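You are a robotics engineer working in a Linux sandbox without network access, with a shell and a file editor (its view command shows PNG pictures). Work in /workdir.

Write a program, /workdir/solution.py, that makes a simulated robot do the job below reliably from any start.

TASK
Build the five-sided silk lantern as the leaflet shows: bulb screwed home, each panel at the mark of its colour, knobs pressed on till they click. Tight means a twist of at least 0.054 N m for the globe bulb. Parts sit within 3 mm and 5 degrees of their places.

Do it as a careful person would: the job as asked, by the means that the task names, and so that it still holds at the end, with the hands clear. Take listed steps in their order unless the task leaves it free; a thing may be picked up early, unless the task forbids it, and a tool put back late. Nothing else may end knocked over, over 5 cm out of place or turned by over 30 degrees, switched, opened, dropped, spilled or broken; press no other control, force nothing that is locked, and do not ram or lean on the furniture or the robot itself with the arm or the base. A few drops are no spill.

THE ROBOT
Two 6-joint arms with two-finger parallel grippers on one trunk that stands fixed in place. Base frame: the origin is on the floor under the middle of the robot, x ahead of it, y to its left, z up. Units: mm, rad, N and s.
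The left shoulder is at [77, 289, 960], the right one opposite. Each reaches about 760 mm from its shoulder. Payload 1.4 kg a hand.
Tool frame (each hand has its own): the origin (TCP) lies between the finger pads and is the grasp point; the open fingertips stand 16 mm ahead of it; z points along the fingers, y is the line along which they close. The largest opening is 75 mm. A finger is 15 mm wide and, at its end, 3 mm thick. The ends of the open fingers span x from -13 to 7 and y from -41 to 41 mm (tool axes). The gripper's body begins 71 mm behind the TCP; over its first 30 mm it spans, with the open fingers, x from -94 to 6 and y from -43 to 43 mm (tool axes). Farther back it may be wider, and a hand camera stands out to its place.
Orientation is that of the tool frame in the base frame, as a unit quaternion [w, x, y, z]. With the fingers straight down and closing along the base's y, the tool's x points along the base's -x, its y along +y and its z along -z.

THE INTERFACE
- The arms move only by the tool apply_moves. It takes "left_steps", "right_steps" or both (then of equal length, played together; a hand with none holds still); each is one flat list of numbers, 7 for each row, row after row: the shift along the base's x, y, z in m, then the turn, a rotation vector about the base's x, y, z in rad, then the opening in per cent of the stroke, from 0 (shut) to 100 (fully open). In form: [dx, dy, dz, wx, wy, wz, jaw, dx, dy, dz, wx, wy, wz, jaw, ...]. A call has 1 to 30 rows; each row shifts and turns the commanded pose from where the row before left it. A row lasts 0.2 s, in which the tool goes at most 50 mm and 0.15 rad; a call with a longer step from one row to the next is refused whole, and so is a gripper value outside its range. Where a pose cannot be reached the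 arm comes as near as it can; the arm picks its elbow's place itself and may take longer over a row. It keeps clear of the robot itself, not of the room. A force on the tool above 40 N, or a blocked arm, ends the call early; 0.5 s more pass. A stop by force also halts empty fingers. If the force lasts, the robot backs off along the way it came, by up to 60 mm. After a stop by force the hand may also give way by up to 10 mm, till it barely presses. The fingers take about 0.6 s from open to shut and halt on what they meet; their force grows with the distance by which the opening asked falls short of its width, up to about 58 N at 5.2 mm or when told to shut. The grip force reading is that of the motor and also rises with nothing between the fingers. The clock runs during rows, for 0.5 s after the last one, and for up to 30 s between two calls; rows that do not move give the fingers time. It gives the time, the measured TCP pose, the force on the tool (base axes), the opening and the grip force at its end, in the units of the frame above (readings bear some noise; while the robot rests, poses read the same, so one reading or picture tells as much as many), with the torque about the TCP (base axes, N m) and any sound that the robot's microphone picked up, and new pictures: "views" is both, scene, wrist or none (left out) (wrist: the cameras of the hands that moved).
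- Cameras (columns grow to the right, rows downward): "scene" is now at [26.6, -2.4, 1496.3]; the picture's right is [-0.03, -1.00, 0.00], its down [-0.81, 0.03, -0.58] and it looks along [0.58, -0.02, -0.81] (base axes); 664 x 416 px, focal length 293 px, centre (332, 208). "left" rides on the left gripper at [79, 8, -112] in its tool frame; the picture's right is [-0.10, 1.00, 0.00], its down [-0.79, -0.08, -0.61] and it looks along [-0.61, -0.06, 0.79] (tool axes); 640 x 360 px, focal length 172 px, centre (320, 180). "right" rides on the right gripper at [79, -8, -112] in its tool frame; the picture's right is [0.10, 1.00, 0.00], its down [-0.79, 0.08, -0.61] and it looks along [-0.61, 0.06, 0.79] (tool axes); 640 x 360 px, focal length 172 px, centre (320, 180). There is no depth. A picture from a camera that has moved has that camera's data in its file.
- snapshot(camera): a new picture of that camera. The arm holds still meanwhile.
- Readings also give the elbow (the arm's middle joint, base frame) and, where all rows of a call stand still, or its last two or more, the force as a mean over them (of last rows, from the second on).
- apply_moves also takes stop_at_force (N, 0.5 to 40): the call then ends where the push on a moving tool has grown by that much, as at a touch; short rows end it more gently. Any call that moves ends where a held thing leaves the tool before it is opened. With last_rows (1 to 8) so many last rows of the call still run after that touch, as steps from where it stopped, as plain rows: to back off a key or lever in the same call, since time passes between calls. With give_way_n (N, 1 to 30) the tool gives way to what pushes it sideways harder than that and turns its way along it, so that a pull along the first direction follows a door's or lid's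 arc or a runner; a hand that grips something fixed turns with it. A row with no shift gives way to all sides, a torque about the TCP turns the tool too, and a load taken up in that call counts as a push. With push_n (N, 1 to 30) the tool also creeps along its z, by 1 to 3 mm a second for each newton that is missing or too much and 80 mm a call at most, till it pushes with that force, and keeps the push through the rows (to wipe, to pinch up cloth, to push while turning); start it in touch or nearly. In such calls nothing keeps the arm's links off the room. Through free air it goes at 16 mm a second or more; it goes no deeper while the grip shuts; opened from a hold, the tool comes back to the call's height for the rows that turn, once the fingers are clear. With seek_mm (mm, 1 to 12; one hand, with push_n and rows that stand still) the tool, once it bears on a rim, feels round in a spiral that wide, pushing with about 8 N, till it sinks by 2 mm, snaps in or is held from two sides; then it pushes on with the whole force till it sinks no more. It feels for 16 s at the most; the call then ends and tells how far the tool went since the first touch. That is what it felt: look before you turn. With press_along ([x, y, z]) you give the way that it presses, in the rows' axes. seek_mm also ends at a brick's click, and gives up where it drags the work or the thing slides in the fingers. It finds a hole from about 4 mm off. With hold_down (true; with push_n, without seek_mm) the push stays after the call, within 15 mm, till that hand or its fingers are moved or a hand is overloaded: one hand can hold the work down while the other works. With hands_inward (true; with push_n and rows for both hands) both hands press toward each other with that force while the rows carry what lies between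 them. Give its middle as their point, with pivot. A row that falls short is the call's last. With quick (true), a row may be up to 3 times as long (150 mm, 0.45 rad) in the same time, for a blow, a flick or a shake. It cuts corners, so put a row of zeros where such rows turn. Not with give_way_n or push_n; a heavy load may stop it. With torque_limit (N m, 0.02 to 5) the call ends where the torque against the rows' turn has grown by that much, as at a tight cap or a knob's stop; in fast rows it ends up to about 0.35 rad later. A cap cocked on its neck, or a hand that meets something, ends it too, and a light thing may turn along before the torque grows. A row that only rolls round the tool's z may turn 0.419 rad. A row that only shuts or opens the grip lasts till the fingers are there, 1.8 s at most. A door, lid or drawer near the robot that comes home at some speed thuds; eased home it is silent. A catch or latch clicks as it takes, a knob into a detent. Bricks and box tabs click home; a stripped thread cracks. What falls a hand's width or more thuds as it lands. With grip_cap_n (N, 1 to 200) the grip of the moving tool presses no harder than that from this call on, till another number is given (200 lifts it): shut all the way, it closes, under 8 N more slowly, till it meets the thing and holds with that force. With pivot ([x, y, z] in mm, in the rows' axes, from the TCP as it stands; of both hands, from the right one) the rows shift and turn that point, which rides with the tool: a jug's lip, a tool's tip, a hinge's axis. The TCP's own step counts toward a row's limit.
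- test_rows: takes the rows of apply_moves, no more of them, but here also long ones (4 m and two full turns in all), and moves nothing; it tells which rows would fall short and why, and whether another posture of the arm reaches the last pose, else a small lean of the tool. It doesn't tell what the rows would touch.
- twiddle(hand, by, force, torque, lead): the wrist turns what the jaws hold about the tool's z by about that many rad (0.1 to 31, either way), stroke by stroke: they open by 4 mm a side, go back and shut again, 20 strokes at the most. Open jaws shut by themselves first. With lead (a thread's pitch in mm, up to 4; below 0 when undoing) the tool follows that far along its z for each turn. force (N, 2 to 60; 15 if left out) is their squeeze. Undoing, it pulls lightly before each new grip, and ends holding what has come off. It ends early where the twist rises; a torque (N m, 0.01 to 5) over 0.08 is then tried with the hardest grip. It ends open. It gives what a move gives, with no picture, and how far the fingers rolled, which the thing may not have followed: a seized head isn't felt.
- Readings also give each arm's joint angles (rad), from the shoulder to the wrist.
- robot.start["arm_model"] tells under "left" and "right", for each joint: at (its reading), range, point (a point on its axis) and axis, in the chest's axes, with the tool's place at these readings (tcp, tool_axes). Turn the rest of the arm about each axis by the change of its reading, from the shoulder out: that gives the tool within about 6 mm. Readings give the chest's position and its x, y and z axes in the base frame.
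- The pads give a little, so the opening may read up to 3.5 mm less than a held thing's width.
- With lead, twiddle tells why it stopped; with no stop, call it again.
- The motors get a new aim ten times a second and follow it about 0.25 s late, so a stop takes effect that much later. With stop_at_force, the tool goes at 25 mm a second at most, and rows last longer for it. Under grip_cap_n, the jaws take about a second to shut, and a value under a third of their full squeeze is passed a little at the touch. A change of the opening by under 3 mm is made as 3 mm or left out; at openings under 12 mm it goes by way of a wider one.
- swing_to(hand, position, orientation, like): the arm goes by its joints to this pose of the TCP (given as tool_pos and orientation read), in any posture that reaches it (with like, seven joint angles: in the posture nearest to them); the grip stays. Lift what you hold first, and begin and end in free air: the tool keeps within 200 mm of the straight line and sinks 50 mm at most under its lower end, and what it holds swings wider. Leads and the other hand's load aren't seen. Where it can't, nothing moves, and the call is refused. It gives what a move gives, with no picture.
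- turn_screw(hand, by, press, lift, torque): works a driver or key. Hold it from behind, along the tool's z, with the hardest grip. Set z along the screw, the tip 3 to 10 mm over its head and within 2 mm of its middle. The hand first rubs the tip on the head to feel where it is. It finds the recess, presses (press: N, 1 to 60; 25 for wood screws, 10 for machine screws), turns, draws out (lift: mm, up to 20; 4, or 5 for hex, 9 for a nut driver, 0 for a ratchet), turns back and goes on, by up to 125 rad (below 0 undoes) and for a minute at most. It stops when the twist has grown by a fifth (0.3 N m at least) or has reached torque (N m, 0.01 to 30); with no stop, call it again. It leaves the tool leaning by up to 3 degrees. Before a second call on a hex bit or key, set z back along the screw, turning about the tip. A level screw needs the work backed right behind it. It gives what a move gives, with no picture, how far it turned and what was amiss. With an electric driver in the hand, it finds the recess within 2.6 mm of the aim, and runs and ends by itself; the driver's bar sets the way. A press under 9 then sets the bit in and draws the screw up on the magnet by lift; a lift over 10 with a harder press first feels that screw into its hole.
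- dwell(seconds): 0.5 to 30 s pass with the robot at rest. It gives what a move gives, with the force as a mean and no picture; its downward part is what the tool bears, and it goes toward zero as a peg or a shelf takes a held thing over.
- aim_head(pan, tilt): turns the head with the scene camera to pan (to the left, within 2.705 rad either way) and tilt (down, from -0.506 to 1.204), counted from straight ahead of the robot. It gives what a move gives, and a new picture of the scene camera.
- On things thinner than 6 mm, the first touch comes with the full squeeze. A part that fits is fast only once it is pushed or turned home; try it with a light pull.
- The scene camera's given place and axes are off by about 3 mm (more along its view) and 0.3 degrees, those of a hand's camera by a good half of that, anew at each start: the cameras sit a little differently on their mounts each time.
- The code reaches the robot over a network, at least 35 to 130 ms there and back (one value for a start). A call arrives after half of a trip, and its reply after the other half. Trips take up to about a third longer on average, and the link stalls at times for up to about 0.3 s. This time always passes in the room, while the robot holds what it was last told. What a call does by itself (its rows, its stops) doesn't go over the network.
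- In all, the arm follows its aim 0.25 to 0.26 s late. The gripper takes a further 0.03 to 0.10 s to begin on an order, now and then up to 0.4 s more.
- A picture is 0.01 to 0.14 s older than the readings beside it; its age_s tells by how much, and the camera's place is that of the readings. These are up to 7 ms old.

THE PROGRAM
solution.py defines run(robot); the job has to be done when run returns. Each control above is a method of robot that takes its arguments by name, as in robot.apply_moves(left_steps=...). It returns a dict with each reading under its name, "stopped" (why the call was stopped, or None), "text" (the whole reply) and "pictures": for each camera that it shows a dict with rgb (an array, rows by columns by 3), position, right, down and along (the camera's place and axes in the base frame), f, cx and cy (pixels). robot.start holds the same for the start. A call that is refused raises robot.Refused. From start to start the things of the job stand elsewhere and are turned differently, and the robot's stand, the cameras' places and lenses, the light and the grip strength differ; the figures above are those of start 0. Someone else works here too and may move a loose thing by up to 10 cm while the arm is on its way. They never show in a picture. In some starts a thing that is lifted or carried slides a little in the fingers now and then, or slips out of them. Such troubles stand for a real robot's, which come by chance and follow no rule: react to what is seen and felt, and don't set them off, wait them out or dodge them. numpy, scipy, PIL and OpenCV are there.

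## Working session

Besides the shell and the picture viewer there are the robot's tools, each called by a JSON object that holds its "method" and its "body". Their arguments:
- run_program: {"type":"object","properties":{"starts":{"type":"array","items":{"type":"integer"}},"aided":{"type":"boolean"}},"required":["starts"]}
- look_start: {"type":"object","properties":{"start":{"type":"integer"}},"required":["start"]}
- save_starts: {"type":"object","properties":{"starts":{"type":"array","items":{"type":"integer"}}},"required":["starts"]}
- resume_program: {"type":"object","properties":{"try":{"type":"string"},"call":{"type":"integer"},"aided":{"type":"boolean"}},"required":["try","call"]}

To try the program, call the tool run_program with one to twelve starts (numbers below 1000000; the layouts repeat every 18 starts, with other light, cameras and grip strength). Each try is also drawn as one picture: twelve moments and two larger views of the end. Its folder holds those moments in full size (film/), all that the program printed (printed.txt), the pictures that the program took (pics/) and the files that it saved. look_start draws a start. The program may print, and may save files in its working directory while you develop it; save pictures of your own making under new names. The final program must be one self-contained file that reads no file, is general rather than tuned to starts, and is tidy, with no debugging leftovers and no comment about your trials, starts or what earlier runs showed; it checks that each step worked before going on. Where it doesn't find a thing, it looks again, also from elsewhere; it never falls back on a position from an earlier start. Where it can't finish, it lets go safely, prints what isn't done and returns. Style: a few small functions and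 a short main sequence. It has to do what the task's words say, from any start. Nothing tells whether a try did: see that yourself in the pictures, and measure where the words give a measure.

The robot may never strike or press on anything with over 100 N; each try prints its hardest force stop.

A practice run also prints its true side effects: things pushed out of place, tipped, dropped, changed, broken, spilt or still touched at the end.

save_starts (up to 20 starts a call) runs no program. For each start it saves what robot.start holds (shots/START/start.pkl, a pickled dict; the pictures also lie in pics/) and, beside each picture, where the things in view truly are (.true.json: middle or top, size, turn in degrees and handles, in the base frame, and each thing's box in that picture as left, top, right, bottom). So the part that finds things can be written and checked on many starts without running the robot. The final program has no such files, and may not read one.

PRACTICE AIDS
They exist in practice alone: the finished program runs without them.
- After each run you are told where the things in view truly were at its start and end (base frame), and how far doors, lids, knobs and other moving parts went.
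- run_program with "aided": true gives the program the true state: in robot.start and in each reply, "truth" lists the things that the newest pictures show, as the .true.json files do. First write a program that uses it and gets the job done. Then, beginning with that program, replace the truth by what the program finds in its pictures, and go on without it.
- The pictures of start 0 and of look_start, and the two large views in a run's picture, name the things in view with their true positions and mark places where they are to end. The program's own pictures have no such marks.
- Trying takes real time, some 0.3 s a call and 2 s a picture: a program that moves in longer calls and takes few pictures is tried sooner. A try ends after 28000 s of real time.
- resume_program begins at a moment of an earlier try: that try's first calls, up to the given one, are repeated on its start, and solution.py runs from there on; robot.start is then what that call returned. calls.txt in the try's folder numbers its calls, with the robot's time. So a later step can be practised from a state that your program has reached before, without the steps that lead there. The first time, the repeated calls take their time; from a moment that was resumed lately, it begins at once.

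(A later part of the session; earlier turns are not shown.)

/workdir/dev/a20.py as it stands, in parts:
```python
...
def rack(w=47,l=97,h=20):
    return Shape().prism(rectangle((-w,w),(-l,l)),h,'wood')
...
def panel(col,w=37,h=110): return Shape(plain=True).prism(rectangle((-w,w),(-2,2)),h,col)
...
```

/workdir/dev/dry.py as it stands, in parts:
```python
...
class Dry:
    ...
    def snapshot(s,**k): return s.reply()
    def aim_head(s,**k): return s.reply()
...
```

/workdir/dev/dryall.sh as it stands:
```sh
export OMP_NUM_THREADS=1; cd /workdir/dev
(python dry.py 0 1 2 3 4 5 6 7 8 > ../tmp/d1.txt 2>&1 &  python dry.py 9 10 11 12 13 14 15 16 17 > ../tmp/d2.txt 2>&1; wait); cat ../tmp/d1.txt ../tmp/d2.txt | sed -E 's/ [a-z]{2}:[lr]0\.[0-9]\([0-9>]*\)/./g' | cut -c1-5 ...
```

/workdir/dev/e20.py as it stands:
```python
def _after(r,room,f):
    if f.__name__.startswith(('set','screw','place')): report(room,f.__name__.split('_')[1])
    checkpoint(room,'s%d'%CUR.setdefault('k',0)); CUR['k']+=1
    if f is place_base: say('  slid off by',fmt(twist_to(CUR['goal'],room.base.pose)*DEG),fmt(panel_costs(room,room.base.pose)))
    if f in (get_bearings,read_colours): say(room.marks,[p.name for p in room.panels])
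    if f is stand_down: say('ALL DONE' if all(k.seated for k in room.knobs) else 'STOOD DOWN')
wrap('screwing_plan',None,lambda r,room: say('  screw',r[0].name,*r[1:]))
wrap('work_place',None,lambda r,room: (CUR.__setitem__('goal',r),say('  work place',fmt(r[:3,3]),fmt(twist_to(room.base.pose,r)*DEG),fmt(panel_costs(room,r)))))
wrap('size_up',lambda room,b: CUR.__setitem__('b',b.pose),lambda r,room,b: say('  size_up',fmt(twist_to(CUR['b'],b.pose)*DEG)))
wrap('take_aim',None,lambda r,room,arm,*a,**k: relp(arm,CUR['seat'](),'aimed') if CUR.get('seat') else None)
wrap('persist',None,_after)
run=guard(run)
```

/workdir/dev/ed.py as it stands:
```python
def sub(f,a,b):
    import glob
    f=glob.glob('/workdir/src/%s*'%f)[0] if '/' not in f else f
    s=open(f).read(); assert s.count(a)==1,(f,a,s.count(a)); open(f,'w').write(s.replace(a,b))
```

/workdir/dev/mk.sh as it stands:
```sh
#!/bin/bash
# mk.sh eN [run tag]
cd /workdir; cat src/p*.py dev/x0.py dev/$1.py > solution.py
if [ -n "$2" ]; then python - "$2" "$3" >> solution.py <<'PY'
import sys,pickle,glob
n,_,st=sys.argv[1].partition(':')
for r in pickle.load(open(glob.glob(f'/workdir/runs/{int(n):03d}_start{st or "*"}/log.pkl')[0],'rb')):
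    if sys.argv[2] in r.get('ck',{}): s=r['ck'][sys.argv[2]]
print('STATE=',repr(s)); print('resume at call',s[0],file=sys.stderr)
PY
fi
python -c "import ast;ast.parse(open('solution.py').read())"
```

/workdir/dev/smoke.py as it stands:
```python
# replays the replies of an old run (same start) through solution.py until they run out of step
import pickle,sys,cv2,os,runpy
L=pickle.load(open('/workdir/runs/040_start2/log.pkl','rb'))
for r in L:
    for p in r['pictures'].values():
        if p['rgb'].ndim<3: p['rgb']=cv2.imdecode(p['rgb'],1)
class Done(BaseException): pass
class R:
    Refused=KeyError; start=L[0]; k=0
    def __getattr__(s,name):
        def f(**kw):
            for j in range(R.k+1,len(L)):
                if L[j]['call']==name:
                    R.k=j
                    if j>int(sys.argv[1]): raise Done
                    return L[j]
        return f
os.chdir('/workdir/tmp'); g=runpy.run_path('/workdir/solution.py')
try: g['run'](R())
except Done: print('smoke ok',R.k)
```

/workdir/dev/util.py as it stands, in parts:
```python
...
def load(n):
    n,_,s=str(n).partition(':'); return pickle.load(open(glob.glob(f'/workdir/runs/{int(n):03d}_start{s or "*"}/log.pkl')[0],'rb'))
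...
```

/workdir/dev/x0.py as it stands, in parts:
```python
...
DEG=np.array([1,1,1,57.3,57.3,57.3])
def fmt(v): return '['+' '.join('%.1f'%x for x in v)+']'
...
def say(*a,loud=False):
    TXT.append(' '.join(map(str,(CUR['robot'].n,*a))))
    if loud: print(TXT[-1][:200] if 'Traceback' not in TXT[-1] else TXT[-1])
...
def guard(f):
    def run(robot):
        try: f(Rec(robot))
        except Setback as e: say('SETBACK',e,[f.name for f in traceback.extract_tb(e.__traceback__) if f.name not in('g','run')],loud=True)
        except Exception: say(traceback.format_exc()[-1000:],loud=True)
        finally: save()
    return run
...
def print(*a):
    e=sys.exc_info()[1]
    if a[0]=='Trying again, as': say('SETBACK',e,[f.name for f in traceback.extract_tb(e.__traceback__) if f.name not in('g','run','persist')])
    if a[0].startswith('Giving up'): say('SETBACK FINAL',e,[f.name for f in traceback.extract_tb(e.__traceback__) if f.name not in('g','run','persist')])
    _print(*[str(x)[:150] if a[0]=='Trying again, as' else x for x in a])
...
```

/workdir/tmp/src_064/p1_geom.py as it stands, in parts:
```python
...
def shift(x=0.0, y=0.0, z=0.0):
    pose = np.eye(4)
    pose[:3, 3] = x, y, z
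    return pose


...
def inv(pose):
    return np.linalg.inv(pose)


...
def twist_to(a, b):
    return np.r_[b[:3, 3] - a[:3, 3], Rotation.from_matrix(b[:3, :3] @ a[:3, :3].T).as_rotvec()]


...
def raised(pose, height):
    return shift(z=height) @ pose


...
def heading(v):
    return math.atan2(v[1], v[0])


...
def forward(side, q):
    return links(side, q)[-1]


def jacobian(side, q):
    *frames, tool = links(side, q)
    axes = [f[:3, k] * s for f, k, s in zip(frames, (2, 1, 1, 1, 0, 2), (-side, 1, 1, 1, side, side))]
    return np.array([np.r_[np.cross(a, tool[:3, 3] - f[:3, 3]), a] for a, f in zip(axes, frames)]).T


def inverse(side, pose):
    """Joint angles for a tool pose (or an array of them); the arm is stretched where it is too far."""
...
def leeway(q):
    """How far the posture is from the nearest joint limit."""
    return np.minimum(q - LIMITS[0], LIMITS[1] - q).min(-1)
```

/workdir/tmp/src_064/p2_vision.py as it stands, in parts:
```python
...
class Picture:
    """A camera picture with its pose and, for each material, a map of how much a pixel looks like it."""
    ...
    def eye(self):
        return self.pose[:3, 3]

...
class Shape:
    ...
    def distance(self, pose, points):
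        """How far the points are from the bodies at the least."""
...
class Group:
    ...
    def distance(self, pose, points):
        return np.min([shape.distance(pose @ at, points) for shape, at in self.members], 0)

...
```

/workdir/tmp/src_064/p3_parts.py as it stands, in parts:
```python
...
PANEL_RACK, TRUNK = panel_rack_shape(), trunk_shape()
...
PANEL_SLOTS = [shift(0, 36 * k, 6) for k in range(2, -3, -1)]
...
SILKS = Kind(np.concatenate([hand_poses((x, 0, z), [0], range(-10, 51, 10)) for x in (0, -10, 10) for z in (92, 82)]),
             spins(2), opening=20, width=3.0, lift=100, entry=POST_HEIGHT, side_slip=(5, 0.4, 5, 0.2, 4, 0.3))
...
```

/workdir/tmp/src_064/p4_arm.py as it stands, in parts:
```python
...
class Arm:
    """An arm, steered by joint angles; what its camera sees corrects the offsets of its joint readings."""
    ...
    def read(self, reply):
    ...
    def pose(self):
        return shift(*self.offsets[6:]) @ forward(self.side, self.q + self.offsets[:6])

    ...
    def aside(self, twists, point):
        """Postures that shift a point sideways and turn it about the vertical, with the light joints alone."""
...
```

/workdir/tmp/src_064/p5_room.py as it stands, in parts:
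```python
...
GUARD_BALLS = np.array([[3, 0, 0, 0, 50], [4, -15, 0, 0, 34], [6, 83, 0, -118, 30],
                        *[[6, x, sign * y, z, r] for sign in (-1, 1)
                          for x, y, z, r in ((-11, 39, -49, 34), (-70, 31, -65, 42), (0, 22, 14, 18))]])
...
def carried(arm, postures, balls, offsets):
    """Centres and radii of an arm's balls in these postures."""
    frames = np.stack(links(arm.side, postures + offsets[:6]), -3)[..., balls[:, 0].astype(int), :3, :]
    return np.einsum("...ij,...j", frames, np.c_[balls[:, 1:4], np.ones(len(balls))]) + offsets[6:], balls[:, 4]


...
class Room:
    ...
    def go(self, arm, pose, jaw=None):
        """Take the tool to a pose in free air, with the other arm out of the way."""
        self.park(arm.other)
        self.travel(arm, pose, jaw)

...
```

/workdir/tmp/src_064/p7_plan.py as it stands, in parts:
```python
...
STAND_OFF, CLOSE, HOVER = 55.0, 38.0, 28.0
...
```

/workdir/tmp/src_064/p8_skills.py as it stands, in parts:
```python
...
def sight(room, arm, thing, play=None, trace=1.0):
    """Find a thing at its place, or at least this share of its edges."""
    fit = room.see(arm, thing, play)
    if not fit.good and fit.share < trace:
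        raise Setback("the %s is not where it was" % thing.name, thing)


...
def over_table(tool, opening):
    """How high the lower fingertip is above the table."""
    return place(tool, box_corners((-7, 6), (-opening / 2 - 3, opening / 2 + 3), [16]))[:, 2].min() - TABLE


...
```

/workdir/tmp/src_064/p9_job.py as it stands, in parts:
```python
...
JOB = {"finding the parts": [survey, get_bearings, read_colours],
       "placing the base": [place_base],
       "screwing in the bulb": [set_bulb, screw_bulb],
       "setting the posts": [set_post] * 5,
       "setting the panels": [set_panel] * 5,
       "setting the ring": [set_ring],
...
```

```bash
cd /workdir; python - <<'EOF'
import cv2,numpy as np,glob,os,json
ims=[]
for run,s,t in (('064',404,1296.3),):
    d=f'/workdir/runs/{run}_start{s}'
    calls=[l.split() for l in open(d+'/calls.txt')]
    pics=sorted(f for f in os.listdir(d+'/pics') if f.endswith('png') and not f.startswith('000'))
    shots=[c for c in calls if c[3] in('snapshot','aim_head')]
    k=max(i for i,c in enumerate(shots) if float(c[1])<t)
    print([(c[0],c[1],c[3][:4]) for c in calls if t-24<float(c[1])<t+8])
    for j in range(k-3,k+3):
        im=cv2.imread(d+'/pics/'+pics[j]); im=cv2.resize(im,(640,360)); im=(255*(im/255.)**.6).astype(np.uint8); cv2.putText(im,f'{s} {pics[j]} {shots[j][1]}',(5,20),0,.6,(0,255,0),2); ims.append(im); print(pics[j],open(d+'/pics/'+pics[j][:-3]+'json').read()[:170])
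cv2.imwrite('/workdir/tmp/a.png',np.vstack([np.hstack(ims[i:i+3]) for i in range(0,6,3)]))
EOF
cat runs/060_start206/printed.txt; grep -n swing runs/060_start206/calls.txt
```

```text
[('710', '1272.4', 'appl'), ('711', '1272.6', 'snap'), ('712', '1279.8', 'appl'), ('713', '1283.0', 'appl'), ('714', '1283.1', 'snap'), ('715', '1284.7', 'appl'), ('716', '1284.8', 'snap'), ('717', '1287.1', 'appl'), ('718', '1288.2', 'appl'), ('719', '1289.6', 'appl'), ('720', '1291.0', 'appl'), ('721', '1291.1', 'snap'), ('722', '1292.4', 'appl'), ('723', '1293.5', 'appl'), ('724', '1294.5', 'appl'), ('725', '1295.5', 'appl'), ('726', '1296.3', 'swin'), ('727', '1298.2', 'appl'), ('728', '1300.0', 'appl'), ('729', '1300.8', 'swin')]
763_right.png {"position": [234.7, -47.6, 817.8], "right": [-0.9506, 0.2114, 0.2273], "down": [0.2692, 0.1972, 0.9426], "along": [0.1545, 0.9573, -0.2445], "f": 171.9, "cx": 320.0, "cy
766_left.png {"position": [250.2, 207.0, 828.0], "right": [0.9799, -0.0266, -0.1978], "down": [0.1865, -0.2317, 0.9547], "along": [-0.0713, -0.9724, -0.2221], "f": 171.9, "cx": 320.0,
768_left.png {"position": [247.6, 193.4, 816.2], "right": [0.9802, 0.003, -0.1977], "down": [0.1941, -0.2043, 0.9595], "along": [-0.0375, -0.9789, -0.2009], "f": 171.9, "cx": 320.0, "
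773_left.png {"position": [242.7, 168.3, 795.3], "right": [0.9827, 0.0114, -0.1851], "down": [0.1837, -0.1975, 0.9629], "along": [-0.0256, -0.9802, -0.1961], "f": 171.9, "cx": 320.0, 
784_right.png {"position": [208.2, 174.0, 929.8], "right": [0.6081, 0.7939, 0.0032], "down": [0.6431, -0.4949, 0.5845], "along": [0.4656, -0.3533, -0.8114], "f": 171.9, "cx": 320.0, "c
787_right.png {"position": [216.5, 165.9, 917.0], "right": [0.6239, 0.7814, -0.0062], "down": [0.6304, -0.4985, 0.595], "along": [0.4619, -0.3752, -0.8037], "f": 171.9, "cx": 320.0, "c
Trying again, as the left arm was stopped: stopped in row 4 (left hand): the force on the tool passed its limit at 40 N (the readings are from after the stop); the commanded pose is now the measured one
The lantern is built.
1:1 0.9 s swing_to
3:3 4.8 s swing_to
662:662 1059.9 s swing_to
665:665 1064.2 s swing_to
```

View /workdir/tmp/a.png

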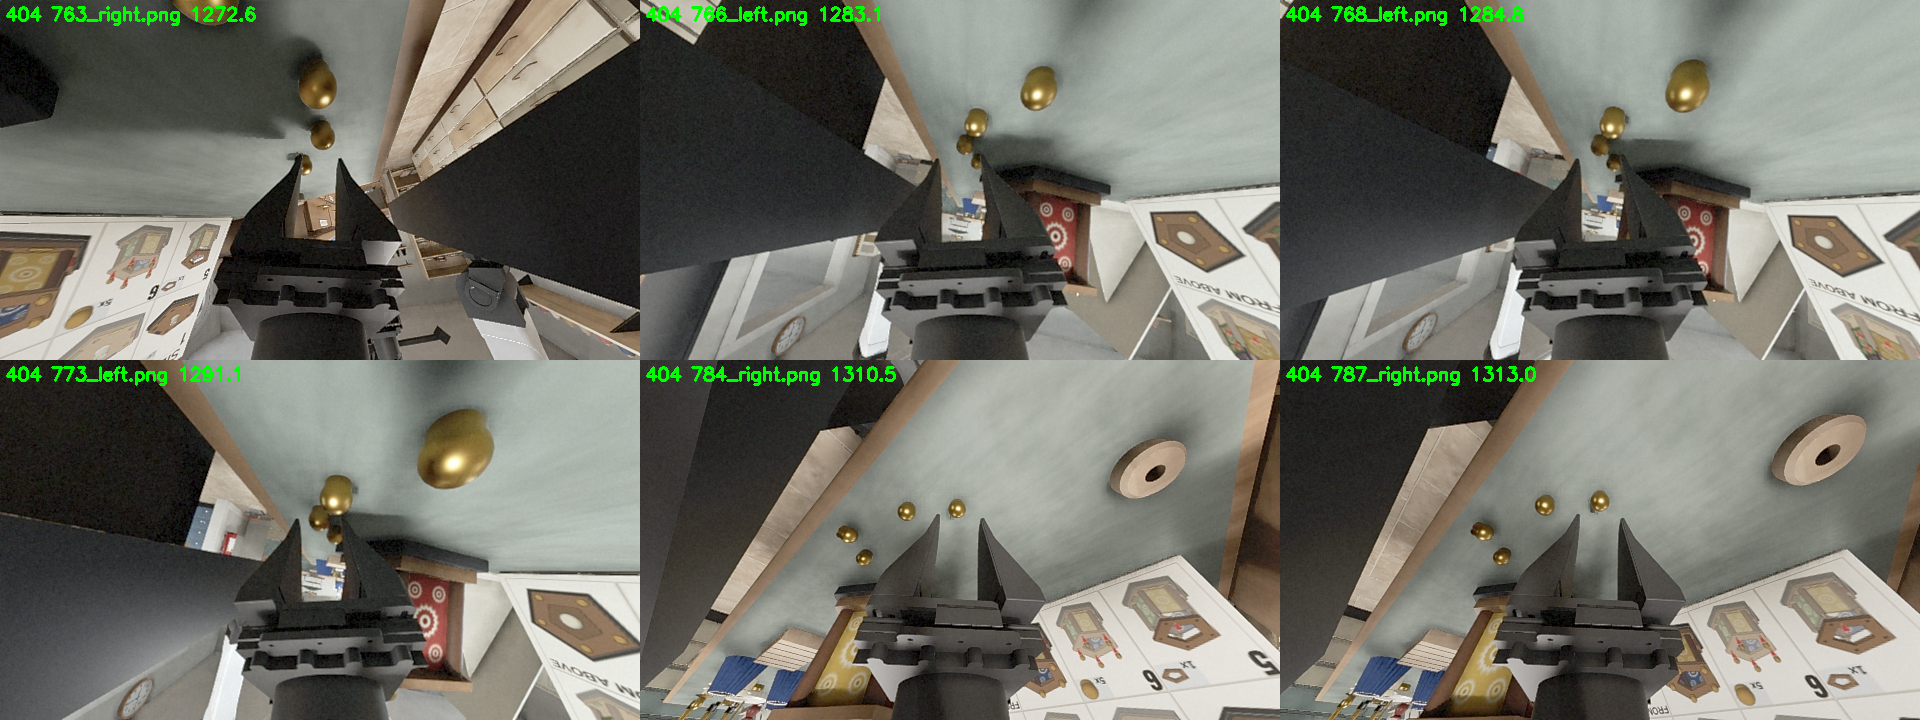

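```bash
cd /workdir/dev; cat > t.py <<'EOF'
from util import *
def pic(run,n):
    d=json.load(open(f'/workdir/runs/{run}/pics/{n}.json')); d['rgb']=cv2.imread(f'/workdir/runs/{run}/pics/{n}.png')[:,:,::-1].copy(); return Picture(d)
st=pickle.load(open(glob.glob('/workdir/shots/*/start.pkl')[0],'rb'))
class R: start=st
arm=Arm(R,'left'); mount=arm.mount
d='/workdir/runs/060_start206'
calls=[l.split() for l in open(d+'/calls.txt')]
pics=sorted(f for f in os.listdir(d+'/pics') if f.endswith('png') and not f.startswith('000'))
shots=[c for c in calls if c[3] in('snapshot','aim_head')]; k=max(i for i,c in enumerate(shots) if float(c[1])<1059.9)
print([(c[0],c[1],c[3][:4]) for c in calls if 1045<float(c[1])<1061])
for run,n in (('064_start404','768_left'),('064_start404','773_left'),('060_start206',pics[k-1][:-4]),('060_start206',pics[k][:-4])):
    tool=pic(run,n).pose@inv(mount); arm.q=inverse(1,tool)
    print(run,n,'tool',tool[:3,3],'z',tool[:3,2],'q',np.degrees(arm.q),'over table',over_table(tool,34),'leeway',leeway(arm.q))
    J=jacobian(1,arm.q); print('  sv',np.linalg.svd(J*np.array([1,1,1,200,200,200])[:,None])[1])
    g,w=carried(arm,arm.q,GUARD_BALLS,np.zeros(9)); print('  trunk',(TRUNK.distance(np.eye(4),g)-w))
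    for m in ([3,0,0,0,0,0],[0,3,0,0,0,0],[0,0,0,0,0,.03]):
        q=arm.aside(np.array([m]),tool[:3,3])[0]; print('  ',m,np.degrees(q-arm.q),twist_to(tool,forward(1,q))*[1,1,1,57,57,57])
EOF
python t.py; sed -n '/^def jacobian/,/^def /p' ../src/p1_geom.py | head -20
```

```text
[('649', '1047.1', 'appl'), ('650', '1047.1', 'snap'), ('651', '1048.4', 'appl'), ('652', '1049.3', 'appl'), ('653', '1050.3', 'appl'), ('654', '1051.3', 'appl'), ('655', '1052.2', 'appl'), ('656', '1052.3', 'snap'), ('657', '1054.5', 'appl'), ('658', '1055.9', 'appl'), ('659', '1056.9', 'appl'), ('660', '1057.8', 'appl'), ('661', '1059.1', 'appl'), ('662', '1059.9', 'swin')]
064_start404 768_left tool [240.63  60.63 782.28] z [-0.15 -0.65 -0.75] q [ 37.45  18.23 141.05   0.4   52.76 -35.72] over table 21.493952905349374 leeway 0.5882341179965729
  sv [682.79 407.83 233.32 161.83 120.81  72.01]
  trunk [44.82 70.05 49.53 18.82 34.15 39.36 93.94 93.86 81.74]
   [3, 0, 0, 0, 0, 0] [-0.34  0.    0.   -0.44 -0.03 -0.4 ] [ 2.99  0.02  0.3  -0.34 -0.59  0.03]
   [0, 3, 0, 0, 0, 0] [-0.55  0.    0.    0.73 -0.27 -0.63] [-0.01  2.98 -0.31  0.14  0.32 -0.01]
   [0, 0, 0, 0, 0, 0.03] [ 0.07  0.    0.   -0.26  0.55  2.1 ] [ 0.02 -0.04 -0.09  0.55  0.83  1.68]
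064_start404 773_left tool [237.43  35.29 762.  ] z [-0.13 -0.65 -0.74] q [ 42.08  24.24 140.33  -9.09  54.96 -29.9 ] over table 1.4358665825493517 leeway 0.6006956419911682
  sv [700.38 423.6  230.63 166.56 120.55  71.92]
  trunk [36.57 65.23 44.53 14.74 29.79 36.33 90.06 89.66 78.82]
   [3, 0, 0, 0, 0, 0] [-0.36  0.    0.   -0.41 -0.06 -0.42] [ 2.99  0.02  0.41 -0.36 -0.54  0.02]
   [0, 3, 0, 0, 0, 0] [-0.51  0.    0.    0.73 -0.3  -0.53] [-0.01  2.98 -0.44  0.21  0.38 -0.01]
   [0, 0, 0, 0, 0, 0.03] [ 0.13  0.    0.   -0.22  0.69  2.04] [ 0.02 -0.04 -0.23  0.58  0.74  1.68]
060_start206 699_left tool [242.37 173.45 815.62] z [-0.   -0.32 -0.95] q [ 32.34  -1.9  146.12  25.76  74.39 -56.63] over table 58.53097627008276 leeway 0.499695159654157
  sv [650.9  362.   236.72 148.36 109.26  90.59]
  trunk [21.65 36.05 53.13  9.43  9.13 42.34 87.43 71.13 86.34]
   [3, 0, 0, 0, 0, 0] [-0.4   0.    0.   -0.51 -0.03 -0.41] [ 2.99  0.02  0.18 -0.3  -0.55  0.  ]
   [0, 3, 0, 0, 0, 0] [-0.69  0.    0.    0.51 -0.14 -0.7 ] [-0.02  2.99 -0.14  0.15  0.28 -0.  ]
   [0, 0, 0, 0, 0, 0.03] [ 0.04  0.    0.   -0.27  0.3   1.8 ] [ 0.   -0.02  0.04  0.1   0.18  1.71]
060_start206 705_left tool [237.62 173.6  791.29] z [-0.02 -0.31 -0.95] q [ 32.73   3.09 148.72  19.02  74.08 -56.53] over table 33.88550423879428 leeway 0.4543577071060878
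  sv [664.51 359.01 237.44 142.25 108.43  89.06]
  trunk [20.65 66.58 50.43  5.51  5.45 37.36 83.5  67.44 81.35]
   [3, 0, 0, 0, 0, 0] [-0.4   0.    0.   -0.51 -0.03 -0.42] [ 2.99  0.02  0.14 -0.3  -0.54  0.01]
   [0, 3, 0, 0, 0, 0] [-0.69  0.    0.    0.51 -0.13 -0.71] [-0.02  2.99 -0.11  0.15  0.28 -0.  ]
   [0, 0, 0, 0, 0, 0.03] [ 0.02  0.    0.   -0.27  0.27  1.78] [ 0.   -0.02  0.05  0.1   0.19  1.71]
def jacobian(side, q):
    *frames, tool = links(side, q)
    axes = [f[:3, k] * s for f, k, s in zip(frames, (2, 1, 1, 1, 0, 2), (-side, 1, 1, 1, side, side))]
    return np.array([np.r_[np.cross(a, tool[:3, 3] - f[:3, 3]), a] for a, f in zip(axes, frames)]).T


def inverse(side, pose):
```

```bash
cd /workdir; cat > solution.py <<'EOF'
def run(robot):
    print("\n".join(l for l in robot.start["text"].split("\n") if not l.startswith(("right", "chest", "head"))))
    print([(t["name"][:10], t["centre"], t.get("tilt")) for t in robot.start.get("truth") or [] if "knob" in t["name"]])
    r = robot.snapshot(camera="left")
    print([(t["name"][:10], t["centre"], t.get("tilt")) for t in r.get("truth") or [] if "knob" in t["name"]])
    robot.aim_head(pan=0.2, tilt=1.2)
EOF
```

```text
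(no output)
```

{"method": "resume_program", "body": {"try": "064_start404", "call": 724, "aided": true}}

```text
start 404: the program ran to its end; ended at 1296 s after 2 calls; force stops 0; side effects: none; picture: runs/065_start404/film.png
truly, at the start (base frame, mm): lantern base middle [394.0, -98.0, 770.0], turned -91.0 degrees; grooved post middle [445.0, -245.0, 816.0], turned 176.0 degrees; blue silk panel middle [311.0, -389.0, 801.0], turned 2.0 degrees; grooved post middle [442.0, -290.0, 816.0], turned 176.0 degrees; red silk panel middle [313.0, -466.0, 801.0], turned 2.0 degrees; grooved post middle [439.0, -335.0, 816.0], turned 176.0 degrees; yellow silk panel middle [310.0, -358.0, 801.0], turned 2.0 degrees; grooved post middle [436.0, -380.0, 816.0], turned 176.0 degrees; green silk panel middle [312.0, -430.0, 801.0], turned 2.0 degrees; grooved post middle [433.0, -425.0, 816.0], turned 176.0 degrees; purple silk panel middle [314.0, -497.0, 801.0], turned 2.0 degrees; five-sided crown ring middle [397.0, 122.0, 745.0], turned -92.0 degrees; globe bulb middle [288.0, 293.0, 757.0], turned -65.0 degrees; brass ball knob middle [253.0, -88.0, 750.0], turned 9.0 degrees; brass ball knob middle [251.0, -25.0, 750.0], turned -175.0 degrees; brass ball knob middle [242.0, 73.0, 750.0], turned -83.0 degrees
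truly, at the end (base frame, mm): lantern base middle [376.0, -119.0, 770.0], turned -121.0 degrees; grooved post middle [422.0, -66.0, 832.0], turned 41.0 degrees; blue silk panel middle [425.0, -109.0, 829.0], turned 95.0 degrees; grooved post middle [429.0, -151.0, 832.0], turned -31.0 degrees; red silk panel middle [380.0, -57.0, 829.0], turned -13.0 degrees; grooved post middle [339.0, -47.0, 832.0], turned 113.0 degrees; yellow silk panel middle [317.0, -84.0, 829.0], turned 59.0 degrees; grooved post middle [351.0, -184.0, 832.0], turned -103.0 degrees; green silk panel middle [323.0, -151.0, 829.0], turned -50.0 degrees; grooved post middle [295.0, -120.0, 832.0], turned -175.0 degrees; purple silk panel middle [389.0, -168.0, 829.0], turned 23.0 degrees; five-sided crown ring middle [375.0, -118.0, 890.0], turned -121.0 degrees; globe bulb middle [367.0, -113.0, 818.0], turned 14.0 degrees; brass ball knob middle [275.0, 118.0, 750.0], turned 11.0 degrees; brass ball knob middle [251.0, -25.0, 750.0], turned -175.0 degrees; brass ball knob middle [242.0, 73.0, 750.0], turned -83.0 degrees
time: 1294.5
left_tool_pos: [235.7, 32.8, 762.5]
left_orientation: [0.174, 0.6, 0.718, -0.308]
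left_wrist_force: [1.8, -0.5, -0.6]
left_wrist_torque: [-0.03, 0.04, -0.02]
left_opening: 34.6
left_grip_force: 0.2
left_joint angles: [0.752, 0.417, 0.0, 2.459, -0.18, 0.979, -0.503]
left_elbow: [153.0, 213.1, 1201.1]
left joints allow a turn about the tool's z of: [0.524, -0.698]
[('brass ball', [275.0, 118.0, 750.0], 0), ('brass ball', [251.0, -25.0, 750.0], 0), ('brass ball', [242.0, 73.0, 750.0], 0)]
[('brass ball', [275.0, 118.0, 750.0], 0), ('brass ball', [251.0, -25.0, 750.0], 0), ('brass ball', [242.0, 73.0, 750.0], 0)]
```

```bash
cd /workdir; wc -l solution.py; diff -r src tmp/src_064 && echo "src = 064"
```

```text
6 solution.py
src = 064
```

{"method": "resume_program", "body": {"try": "064_start404", "call": 725, "aided": true}}

```text
start 404: the program ran to its end; ended at 1297 s after 2 calls; force stops 1, the hardest at 40 N; side effects: none; picture: runs/066_start404/film.png
truly, at the start (base frame, mm): lantern base middle [394.0, -98.0, 770.0], turned -91.0 degrees; grooved post middle [445.0, -245.0, 816.0], turned 176.0 degrees; blue silk panel middle [311.0, -389.0, 801.0], turned 2.0 degrees; grooved post middle [442.0, -290.0, 816.0], turned 176.0 degrees; red silk panel middle [313.0, -466.0, 801.0], turned 2.0 degrees; grooved post middle [439.0, -335.0, 816.0], turned 176.0 degrees; yellow silk panel middle [310.0, -358.0, 801.0], turned 2.0 degrees; grooved post middle [436.0, -380.0, 816.0], turned 176.0 degrees; green silk panel middle [312.0, -430.0, 801.0], turned 2.0 degrees; grooved post middle [433.0, -425.0, 816.0], turned 176.0 degrees; purple silk panel middle [314.0, -497.0, 801.0], turned 2.0 degrees; five-sided crown ring middle [397.0, 122.0, 745.0], turned -92.0 degrees; globe bulb middle [288.0, 293.0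, 757.0], turned -65.0 degrees; brass ball knob middle [253.0, -88.0, 750.0], turned 9.0 degrees; brass ball knob middle [251.0, -25.0, 750.0], turned -175.0 degrees; brass ball knob middle [242.0, 73.0, 750.0], turned -83.0 degrees
truly, at the end (base frame, mm): lantern base middle [376.0, -119.0, 770.0], turned -121.0 degrees; grooved post middle [422.0, -66.0, 832.0], turned 41.0 degrees; blue silk panel middle [425.0, -109.0, 829.0], turned 95.0 degrees; grooved post middle [429.0, -151.0, 832.0], turned -31.0 degrees; red silk panel middle [380.0, -57.0, 829.0], turned -13.0 degrees; grooved post middle [339.0, -47.0, 832.0], turned 113.0 degrees; yellow silk panel middle [317.0, -84.0, 829.0], turned 59.0 degrees; grooved post middle [351.0, -184.0, 832.0], turned -103.0 degrees; green silk panel middle [323.0, -151.0, 829.0], turned -50.0 degrees; grooved post middle [295.0, -120.0, 832.0], turned -175.0 degrees; purple silk panel middle [389.0, -168.0, 829.0], turned 23.0 degrees; five-sided crown ring middle [375.0, -118.0, 890.0], turned -121.0 degrees; globe bulb middle [367.0, -113.0, 818.0], turned 14.0 degrees; brass ball knob middle [275.0, 118.0, 750.0], turned 11.0 degrees; brass ball knob middle [251.0, -25.0, 750.0], turned -175.0 degrees; brass ball knob middle [242.0, 73.0, 750.0], turned -83.0 degrees
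time: 1295.5
left_tool_pos: [239.1, 28.9, 769.9]
left_orientation: [0.186, 0.598, 0.713, -0.315]
left_wrist_force: [0.3, 0.4, 1.0]
left_mean force: [0.52, 1.06, 1.35]
left_wrist_torque: [0.02, 0.0, 0.02]
left_opening: 0.0
left_grip_force: 39.0
left_joint angles: [0.747, 0.396, 0.0, 2.457, -0.185, 0.965, -0.499]
left_elbow: [149.1, 217.0, 1203.9]
left joints allow a turn about the tool's z of: [0.698, -0.698]
stops so far: 1, the hardest at 40 N
stopped in row 1 (left hand): the force on the tool passed its limit at 40 N (the readings are from after the stop); the commanded pose is now the measured one
[('brass ball', [275.0, 118.0, 750.0], 0), ('brass ball', [251.0, -25.0, 750.0], 0), ('brass ball', [242.0, 73.0, 750.0], 0)]
[('brass ball', [275.0, 118.0, 750.0], 0), ('brass ball', [251.0, -25.0, 750.0], 0), ('brass ball', [242.0, 73.0, 750.0], 0)]
```

```bash
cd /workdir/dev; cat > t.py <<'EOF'
from ed import sub
sub('p8', '''def approach(room, arm, part, grasp, distance, must_see):
    if part.on:
        sight(room, arm, part.on)
    sight(room, arm, part, trace=1.0 if must_see else 0.0)
''', '''def plumb(room, panel):
    """The pose of a panel that stands upright in its slot; lifted while it leans, it could wedge there."""
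    slot = panel.rack.pose @ PANEL_SLOTS[room.panels.index(panel)]
    return slot @ shift((inv(slot) @ panel.pose)[0, 3])


def approach(room, arm, part, grasp, distance, must_see):
    if part.on:
        sight(room, arm, part.on)
    sight(room, arm, part, trace=1.0 if must_see else 0.0)
    if part.kind is SILKS and part.on is part.rack and not distance:
        part.pose = plumb(room, part)
''')
sub('p8', '''    """Bring the open hand to a grasp, given in the part's frame, looking at the part on the way."""
    room.go(arm, part.pose @ grasp @ shift(z=-STAND_OFF), part.kind.opening)
    arm.way_out = arm.pose
    for distance in (STAND_OFF, CLOSE) if part.kind is SILKS else (CLOSE,):
''', '''    """Bring the open hand to a grasp, given in the part's frame, looking at the part on the way.

    The fingers stay well above a panel until it is seen which way it leans."""
    rise, halts = (22, (STAND_OFF, CLOSE)) if part.kind is SILKS else (0, (CLOSE,))
    room.go(arm, raised(part.pose @ grasp @ shift(z=-STAND_OFF), rise), part.kind.opening)
    arm.way_out = arm.pose
    for distance in halts:
''')
EOF
python t.py; cat e20.py | sed '$d' > e26.py; cat >> e26.py <<'EOF'
_pl=plumb
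def plumb(room,panel):
    P=_pl(room,panel); a=room.right if room.right in room.at_work else room.left
    say('  plumb',fmt(twist_to(np.eye(4),inv(P)@panel.pose)*DEG),'rack',fmt(panel.rack.pose[:3,3]),'%.1f'%math.degrees(heading(panel.rack.pose[:3,0]))); return P
del JOB["setting the ring"], JOB["pressing on the knobs"]
JOB["screwing in the bulb"]=[]
run=guard(run)
EOF
./mk.sh e26; python smoke.py 30; bash dryall.sh | cut -c1-200
```

```text
smoke ok 34
0. screw:r0/80 po:r1.1(30>30)...... bl:r1.6(40>40)...... kn:l1.2(30>30). kn:r1.1(20>20) [3,2s] calls 283 28s
1.. screw:r0/80............ kn:r1.3(20>20)... calls 260 25s
2. screw:r0/80............... kn:l1.7(30>30) [3,3s] calls 254 29s
3. screw:r0/80........... kn:l1.3(20>20).. kn:r1.2(20>20). calls 251 27s
4... screw:r10/80...... ye:r1.0(30>30) bl:r2.2(50>50)........ kn:l1.2(30>30) calls 296 55s
5 bu:l1.1(30>29). screw:r0/80................ calls 263 52s
6. screw:r0/80............. kn:r1.2(20>20). kn:r1.2(20>20) calls 250 27s
7. screw:r0/80................ calls 260 25s
8.. screw:r0/80............... kn:r2.0(30>30) FAIL16 calls 270 45s
9. screw:r0/80 po:r1.7(30>30)............... calls 263 26s
10. screw:r0/80................ calls 260 29s
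11.. screw:r0/80 po:r2.6(0>0).............. kn:r1.0(10>10) calls 281 27s
12. screw:r0/80...... pu:r1.4(30>30)..... kn:l1.2(20>20). kn:l1.2(20>20) kn:l1.3(20>20) [3,5s] calls 250 34s
13. screw:r0/80..... [3,2s]...... kn:l1.3(20>20). kn:r1.2(20>20).. calls 250 25s
14. screw:r0/80................ calls 262 26s
15 bu:l1.2(11>60) screw:r0/80.............. kn:r1.4(20>20) kn:r1.3(20>20) calls 259 27s
16. screw:r0/80 po:r1.9(0>0)............ kn:l1.2(30>30).. calls 269 27s
17.. screw:r10/80...... ye:l1.6(50>50)........ kn:l1.0(20>20) [2,2s] kn:r1.2(30>30) calls 305 54s
```

{"method": "run_program", "body": {"starts": [403,17,4,12], "aided": true}}

```text
start 403: the program ran to its end; ended at 630 s after 375 calls; force stops 0; side effects: none; picture: runs/067_start403/film.png
truly, at the start (base frame, mm): lantern base middle [473.0, -95.0, 770.0], turned 168.0 degrees; grooved post middle [547.0, -285.0, 816.0], turned 176.0 degrees; blue silk panel middle [384.0, -298.0, 801.0], turned 25.0 degrees; grooved post middle [544.0, -330.0, 816.0], turned 176.0 degrees; red silk panel middle [416.0, -368.0, 801.0], turned 25.0 degrees; grooved post middle [541.0, -375.0, 816.0], turned 176.0 degrees; yellow silk panel middle [370.0, -270.0, 801.0], turned 25.0 degrees; grooved post middle [538.0, -420.0, 816.0], turned 176.0 degrees; green silk panel middle [401.0, -335.0, 801.0], turned 25.0 degrees; grooved post middle [535.0, -464.0, 816.0], turned 176.0 degrees; purple silk panel middle [430.0, -396.0, 801.0], turned 25.0 degrees; five-sided crown ring middle [515.0, 188.0, 745.0], turned -89.0 degrees; globe bulb middle [544.0, 345.0, 756.0], turned 124.0 degrees; brass ball knob middle [334.0, 108.0, 750.0], turned 158.0 degrees; brass ball knob middle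 [355.0, 162.0, 750.0], turned -82.0 degrees; brass ball knob middle [395.0, 170.0, 750.0], turned 23.0 degrees
truly, at the end (base frame, mm): lantern base middle [370.0, -117.0, 770.0], turned 169.0 degrees; grooved post middle [424.0, -58.0, 832.0], turned 43.0 degrees; blue silk panel middle [396.0, -160.0, 829.0], turned 25.0 degrees; grooved post middle [435.0, -142.0, 832.0], turned -29.0 degrees; red silk panel middle [429.0, -100.0, 829.0], turned 97.0 degrees; grooved post middle [342.0, -42.0, 832.0], turned 115.0 degrees; yellow silk panel middle [382.0, -51.0, 829.0], turned -11.0 degrees; grooved post middle [358.0, -178.0, 832.0], turned -100.0 degrees; green silk panel middle [321.0, -80.0, 829.0], turned 61.0 degrees; grooved post middle [301.0, -116.0, 832.0], turned -173.0 degrees; purple silk panel middle [329.0, -147.0, 829.0], turned -47.0 degrees; five-sided crown ring middle [515.0, 188.0, 745.0], turned -89.0 degrees; globe bulb middle [544.0, 345.0, 756.0], turned 124.0 degrees; brass ball knob middle [334.0, 108.0, 750.0], turned 158.0 degrees; brass ball knob middle [355.0, 162.0, 750.0], turned -82.0 degrees; brass ball knob middle [395.0, 170.0, 750.0], turned 23.0 degrees
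The lantern is built.

start 17: the program ran to its end; ended at 698 s after 439 calls; force stops 0; side effects: none; picture: runs/067_start17/film.png
truly, at the start (base frame, mm): lantern base middle [460.0, 6.0, 770.0], turned -178.0 degrees; grooved post middle [563.0, -144.0, 816.0], turned 180.0 degrees; blue silk panel middle [446.0, -180.0, 801.0], turned -23.0 degrees; grooved post middle [563.0, -189.0, 816.0], turned 180.0 degrees; red silk panel middle [416.0, -250.0, 801.0], turned -23.0 degrees; grooved post middle [563.0, -234.0, 816.0], turned 180.0 degrees; yellow silk panel middle [459.0, -151.0, 801.0], turned -23.0 degrees; grooved post middle [562.0, -279.0, 816.0], turned 180.0 degrees; green silk panel middle [430.0, -217.0, 801.0], turned -23.0 degrees; grooved post middle [562.0, -324.0, 816.0], turned 180.0 degrees; purple silk panel middle [404.0, -279.0, 801.0], turned -23.0 degrees; five-sided crown ring middle [564.0, 280.0, 745.0], turned -90.0 degrees; globe bulb middle [579.0, 412.0, 756.0], turned -108.0 degrees; brass ball knob middle [432.0, 248.0, 750.0], turned 71.0 degrees; brass ball knob middle [416.0, 164.0, 750.0], turned 169.0 degrees; brass ball knob middle [359.0, 193.0, 750.0], turned 0.0 degrees
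truly, at the end (base frame, mm): lantern base middle [415.0, -13.0, 770.0], turned 150.0 degrees; grooved post middle [485.0, 25.0, 832.0], turned 24.0 degrees; blue silk panel middle [427.0, -63.0, 829.0], turned 6.0 degrees; grooved post middle [412.0, 67.0, 832.0], turned 97.0 degrees; red silk panel middle [477.0, -16.0, 829.0], turned 79.0 degrees; grooved post middle [468.0, -58.0, 832.0], turned -47.0 degrees; yellow silk panel middle [448.0, 46.0, 829.0], turned -30.0 degrees; grooved post middle [349.0, 10.0, 832.0], turned 168.0 degrees; green silk panel middle [381.0, 39.0, 829.0], turned 43.0 degrees; grooved post middle [384.0, -67.0, 832.0], turned -120.0 degrees; purple silk panel middle [367.0, -28.0, 829.0], turned 114.0 degrees; five-sided crown ring middle [564.0, 280.0, 745.0], turned -90.0 degrees; globe bulb middle [579.0, 412.0, 756.0], turned -108.0 degrees; brass ball knob middle [432.0, 248.0, 750.0], turned 71.0 degrees; brass ball knob middle [416.0, 164.0, 750.0], turned 169.0 degrees; brass ball knob middle [359.0, 193.0, 750.0], turned 0.0 degrees
The lantern is built.

start 4: the program ran to its end; ended at 888 s after 560 calls; force stops 0; side effects: none; picture: runs/067_start4/film.png
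truly, at the start (base frame, mm): lantern base middle [488.0, 45.0, 770.0], turned -84.0 degrees; grooved post middle [559.0, -179.0, 816.0], turned -177.0 degrees; blue silk panel middle [408.0, -182.0, 801.0], turned 27.0 degrees; grooved post middle [561.0, -224.0, 816.0], turned -177.0 degrees; red silk panel middle [443.0, -250.0, 801.0], turned 27.0 degrees; grooved post middle [563.0, -269.0, 816.0], turned -177.0 degrees; yellow silk panel middle [394.0, -154.0, 801.0], turned 27.0 degrees; grooved post middle [565.0, -314.0, 816.0], turned -177.0 degrees; green silk panel middle [427.0, -218.0, 801.0], turned 27.0 degrees; grooved post middle [567.0, -359.0, 816.0], turned -177.0 degrees; purple silk panel middle [458.0, -278.0, 801.0], turned 27.0 degrees; five-sided crown ring middle [523.0, 287.0, 745.0], turned 94.0 degrees; globe bulb middle [499.0, 422.0, 756.0], turned -120.0 degrees; brass ball knob middle [323.0, 63.0, 750.0], turned -137.0 degrees; brass ball knob middle [334.0, 126.0, 750.0], turned 153.0 degrees; brass ball knob middle [299.0, 185.0, 750.0], turned -99.0 degrees
truly, at the end (base frame, mm): lantern base middle [415.0, -12.0, 770.0], turned -59.0 degrees; grooved post middle [468.0, 20.0, 832.0], turned 31.0 degrees; blue silk panel middle [428.0, 37.0, 829.0], turned -23.0 degrees; grooved post middle [390.0, 53.0, 832.0], turned 103.0 degrees; red silk panel middle [361.0, 21.0, 829.0], turned 49.0 degrees; grooved post middle [461.0, -64.0, 832.0], turned -41.0 degrees; yellow silk panel middle [356.0, -46.0, 829.0], turned 120.0 degrees; grooved post middle [334.0, -11.0, 832.0], turned 175.0 degrees; green silk panel middle [419.0, -74.0, 829.0], turned 13.0 degrees; grooved post middle [378.0, -83.0, 832.0], turned -113.0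 degrees; purple silk panel middle [464.0, -22.0, 829.0], turned 85.0 degrees; five-sided crown ring middle [523.0, 287.0, 745.0], turned 94.0 degrees; globe bulb middle [499.0, 422.0, 756.0], turned -120.0 degrees; brass ball knob middle [328.0, 263.0, 750.0], turned 28.0 degrees; brass ball knob middle [334.0, 126.0, 750.0], turned 153.0 degrees; brass ball knob middle [299.0, 185.0, 750.0], turned -99.0 degrees
The lantern is built.

start 12: the program ran to its end; ended at 695 s after 414 calls; force stops 0; side effects: none; picture: runs/067_start12/film.png
truly, at the start (base frame, mm): lantern base middle [347.0, 73.0, 770.0], turned 2.0 degrees; grooved post middle [425.0, -71.0, 816.0], turned -172.0 degrees; blue silk panel middle [296.0, -148.0, 801.0], turned 14.0 degrees; grooved post middle [432.0, -116.0, 816.0], turned -172.0 degrees; red silk panel middle [315.0, -222.0, 801.0], turned 14.0 degrees; grooved post middle [438.0, -160.0, 816.0], turned -172.0 degrees; yellow silk panel middle [289.0, -118.0, 801.0], turned 14.0 degrees; grooved post middle [445.0, -205.0, 816.0], turned -172.0 degrees; green silk panel middle [306.0, -187.0, 801.0], turned 14.0 degrees; grooved post middle [451.0, -250.0, 816.0], turned -172.0 degrees; purple silk panel middle [323.0, -253.0, 801.0], turned 14.0 degrees; five-sided crown ring middle [391.0, 306.0, 745.0], turned -179.0 degrees; globe bulb middle [450.0, 468.0, 756.0], turned -29.0 degrees; brass ball knob middle [203.0, 133.0, 750.0], turned 167.0 degrees; brass ball knob middle [241.0, 238.0, 750.0], turned -89.0 degrees; brass ball knob middle [193.0, 228.0, 750.0], turned -155.0 degrees
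truly, at the end (base frame, mm): lantern base middle [286.0, 32.0, 770.0], turned 27.0 degrees; grooved post middle [342.0, 74.0, 832.0], turned 46.0 degrees; blue silk panel middle [239.0, 50.0, 829.0], turned 63.0 degrees; grooved post middle [258.0, 87.0, 832.0], turned 117.0 degrees; red silk panel middle [249.0, -18.0, 829.0], turned 135.0 degrees; grooved post middle [356.0, -9.0, 832.0], turned -27.0 degrees; yellow silk panel middle [318.0, -28.0, 829.0], turned 27.0 degrees; grooved post middle [220.0, 12.0, 832.0], turned -171.0 degrees; green silk panel middle [349.0, 33.0, 829.0], turned 99.0 degrees; grooved post middle [280.0, -48.0, 832.0], turned -98.0 degrees; purple silk panel middle [301.0, 81.0, 829.0], turned -9.0 degrees; five-sided crown ring middle [391.0, 306.0, 745.0], turned -179.0 degrees; globe bulb middle [450.0, 468.0, 756.0], turned -29.0 degrees; brass ball knob middle [410.0, 155.0, 750.0], turned -148.0 degrees; brass ball knob middle [241.0, 238.0, 750.0], turned -89.0 degrees; brass ball knob middle [193.0, 228.0, 750.0], turned -155.0 degrees
The lantern is built.
```

```bash
cd /workdir; for s in 403 17 4 12; do echo "== $s witness $(grep -c 'witness at' runs/067_start$s/say.txt)"; grep -E "TAKE .*panel|plumb|gripped [0-9]\.|witness at" runs/067_start$s/say.txt | cut -c1-105; done
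```

```text
== 403 witness 3
179 TAKE yellow panel right cost 0.4 lean 20 20 [370.9 -265.7 745.8]
185   plumb [-0.0 0.3 -0.1 2.9 -0.0 0.1] rack [402.8 -328.0 739.9] 25.4
189   gripped 3.0 [-1.5 0.0 -1.7 0.0 -0.3 0.0] F [-0.0 -0.1 2.2]
209 TAKE blue panel right cost 0.3 lean 10 10 [387.3 -295.4 745.9]
216   plumb [-0.0 -0.1 -0.0 -2.1 -0.0 1.7] rack [404.4 -327.7 739.9] 25.5
218   gripped 3.0 [-2.0 0.0 -1.5 0.0 -0.5 0.0] F [-0.9 0.3 0.5]
226   witness at [-64.1 229.3 44.3] lean 49
247 TAKE green panel right cost 0.3 lean 10 10 [404.4 -327.7 745.9]
255   plumb [0.0 -0.9 -0.0 1.6 0.0 1.1] rack [402.2 -329.2 739.9] 25.5
260   gripped 3.0 [-0.9 0.0 -2.1 0.0 -0.1 0.0] F [-0.6 0.4 1.1]
269   witness at [168.1 168.4 47.8] lean 39
286   witness at [169.5 165.2 43.9] lean 49
307 TAKE red panel right cost 0.8 lean 30 30 [417.7 -361.7 746.0]
315   plumb [-0.0 0.0 -0.1 2.2 -0.0 0.1] rack [401.5 -330.1 739.9] 25.4
318   gripped 3.0 [-0.6 0.0 -0.2 0.0 -0.2 0.0] F [-0.7 -0.3 1.9]
343 TAKE purple panel right cost 0.4 lean 10 10 [432.5 -395.1 746.0]
350   plumb [0.0 -1.5 0.0 -4.1 0.1 2.2] rack [402.6 -330.8 739.9] 24.1
354   gripped 3.0 [-0.9 0.0 -0.4 0.0 -0.3 0.0] F [-1.0 0.4 0.6]
== 17 witness 0
237 TAKE yellow panel left cost 1.9 lean 40 40 [461.7 -146.2 746.2]
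246   plumb [0.0 0.2 -0.2 2.2 -0.1 0.1] rack [433.8 -216.4 740.2] -23.3
252   gripped 3.1 [0.7 0.0 0.4 0.0 0.0 0.0] F [-1.1 1.5 0.7]
289 TAKE blue panel right cost 0.4 lean 20 20 [448.0 -183.4 746.2]
298   plumb [0.0 0.3 -0.1 -2.1 -0.0 0.0] rack [437.1 -216.1 740.2] -23.2
300   gripped 3.1 [0.4 0.0 0.7 0.0 -0.1 0.0] F [0.0 -0.0 4.1]
331 TAKE green panel right cost 0.4 lean 20 20 [437.1 -216.1 746.2]
338   plumb [0.0 0.2 -0.1 2.9 -0.0 -0.1] rack [433.7 -216.1 740.2] -23.2
341   gripped 3.1 [0.3 0.0 -1.5 0.0 0.2 0.0] F [-1.9 -0.8 0.5]
366 TAKE red panel right cost 0.5 lean 30 30 [419.5 -249.2 746.2]
373   plumb [-0.0 0.6 -0.1 3.1 -0.1 0.0] rack [434.9 -216.2 740.2] -23.3
376   gripped 3.1 [-0.9 0.0 -1.6 0.0 -0.2 0.0] F [-1.5 -0.6 0.2]
401 TAKE purple panel right cost 0.6 lean 30 30 [406.4 -282.3 746.3]
408   plumb [0.0 0.0 -0.1 -2.3 -0.0 0.0] rack [436.2 -216.3 740.2] -22.8
411   gripped 3.1 [-2.0 0.0 -1.4 0.0 -0.4 0.0] F [-0.0 0.7 1.8]
== 4 witness 2
146   witness at [170.8 159.0 43.3] lean 39
220   witness at [201.5 3.7 121.0] lean 0
357 TAKE yellow panel right cost 0.6 lean 20 20 [394.2 -151.8 746.5]
365   plumb [-0.0 0.4 -0.0 2.8 -0.0 0.4] rack [430.0 -213.0 740.5] 26.6
368   gripped 3.1 [-0.6 0.0 -1.7 0.0 -0.3 0.0] F [0.4 0.2 1.9]
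394 TAKE blue panel right cost 1.1 lean 40 40 [413.9 -180.8 746.5]
404   plumb [0.0 0.0 0.0 0.0 0.0 0.0] rack [429.7 -212.0 740.4] 26.6
408   gripped 3.1 [-1.2 0.0 -0.3 0.0 -0.4 0.0] F [-1.1 -0.7 0.4]
450 TAKE green panel right cost 0.4 lean 20 20 [429.7 -212.0 746.4]
457   plumb [0.0 0.0 -0.0 2.3 -0.0 0.1] rack [428.4 -211.3 740.3] 27.8
459   gripped 3.1 [-0.1 0.0 0.3 0.0 -0.2 0.0] F [0.3 -0.2 3.1]
484 TAKE red panel right cost 0.4 lean 20 20 [445.3 -243.1 746.3]
491   plumb [0.0 0.1 -0.0 2.3 -0.0 -0.1] rack [427.0 -213.5 740.2] 28.2
493   gripped 3.1 [-0.9 0.0 -0.1 0.0 -0.1 0.0] F [-0.0 -0.6 1.7]
524 TAKE purple panel right cost 0.5 lean 30 30 [461.0 -277.0 746.2]
530   plumb [0.0 -0.5 0.0 -3.5 0.1 1.1] rack [423.5 -213.3 740.1] 27.6
534   gripped 3.1 [-1.2 0.0 -0.1 0.0 -0.4 0.0] F [-1.4 -0.1 0.2]
== 12 witness 0
246 TAKE yellow panel right cost 0.3 lean 10 10 [287.5 -108.7 745.7]
254   plumb [-0.0 0.2 -0.0 2.9 -0.0 0.4] rack [307.6 -173.1 739.7] 14.3
256   gripped 3.0 [-0.6 0.0 -0.4 0.0 -0.4 0.0] F [0.2 -0.5 2.5]
278 TAKE blue panel right cost 0.3 lean 10 10 [298.7 -138.3 745.7]
285   plumb [0.0 0.8 -0.0 -1.7 -0.0 0.2] rack [306.4 -174.3 739.7] 14.1
287   gripped 3.0 [-0.2 0.0 -0.2 0.0 -0.2 0.0] F [-0.1 0.3 2.3]
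314 TAKE green panel right cost 0.4 lean 20 20 [306.4 -174.3 745.7]
320   plumb [0.0 0.2 -0.0 2.9 -0.0 0.1] rack [305.1 -170.4 739.6] 14.8
322   gripped 3.0 [-1.9 0.0 -2.0 0.0 -0.5 0.0] F [0.2 -0.6 2.6]
343 TAKE red panel right cost 0.3 lean 10 10 [314.3 -205.3 745.6]
349   plumb [0.0 0.1 -0.1 2.4 -0.1 -0.1] rack [306.9 -170.8 739.5] 14.7
352   gripped 3.0 [-1.3 0.0 -1.1 0.0 -0.3 0.0] F [-0.0 -0.5 2.6]
375 TAKE purple panel right cost 0.6 lean 30 30 [325.2 -240.4 745.5]
382   plumb [0.0 -0.5 0.0 -3.4 0.0 1.6] rack [305.1 -168.3 739.5] 14.0
386   gripped 3.0 [-2.5 0.0 -2.1 0.0 -0.3 0.0] F [-0.6 0.4 1.8]
```

```bash
cd /workdir; cat src/p*.py > solution.py; awk 'length>120' solution.py | wc -l; python -c "import ast;ast.parse(open('solution.py').read());print('parses')"; grep -n -E "open\(|pickle|truth|imwrite|say\(" solution.py | head; cp solution.py tmp/solution_068.py; rm -rf tmp/src_068; cp -r src tmp/src_068
```

```text
0
parses
```

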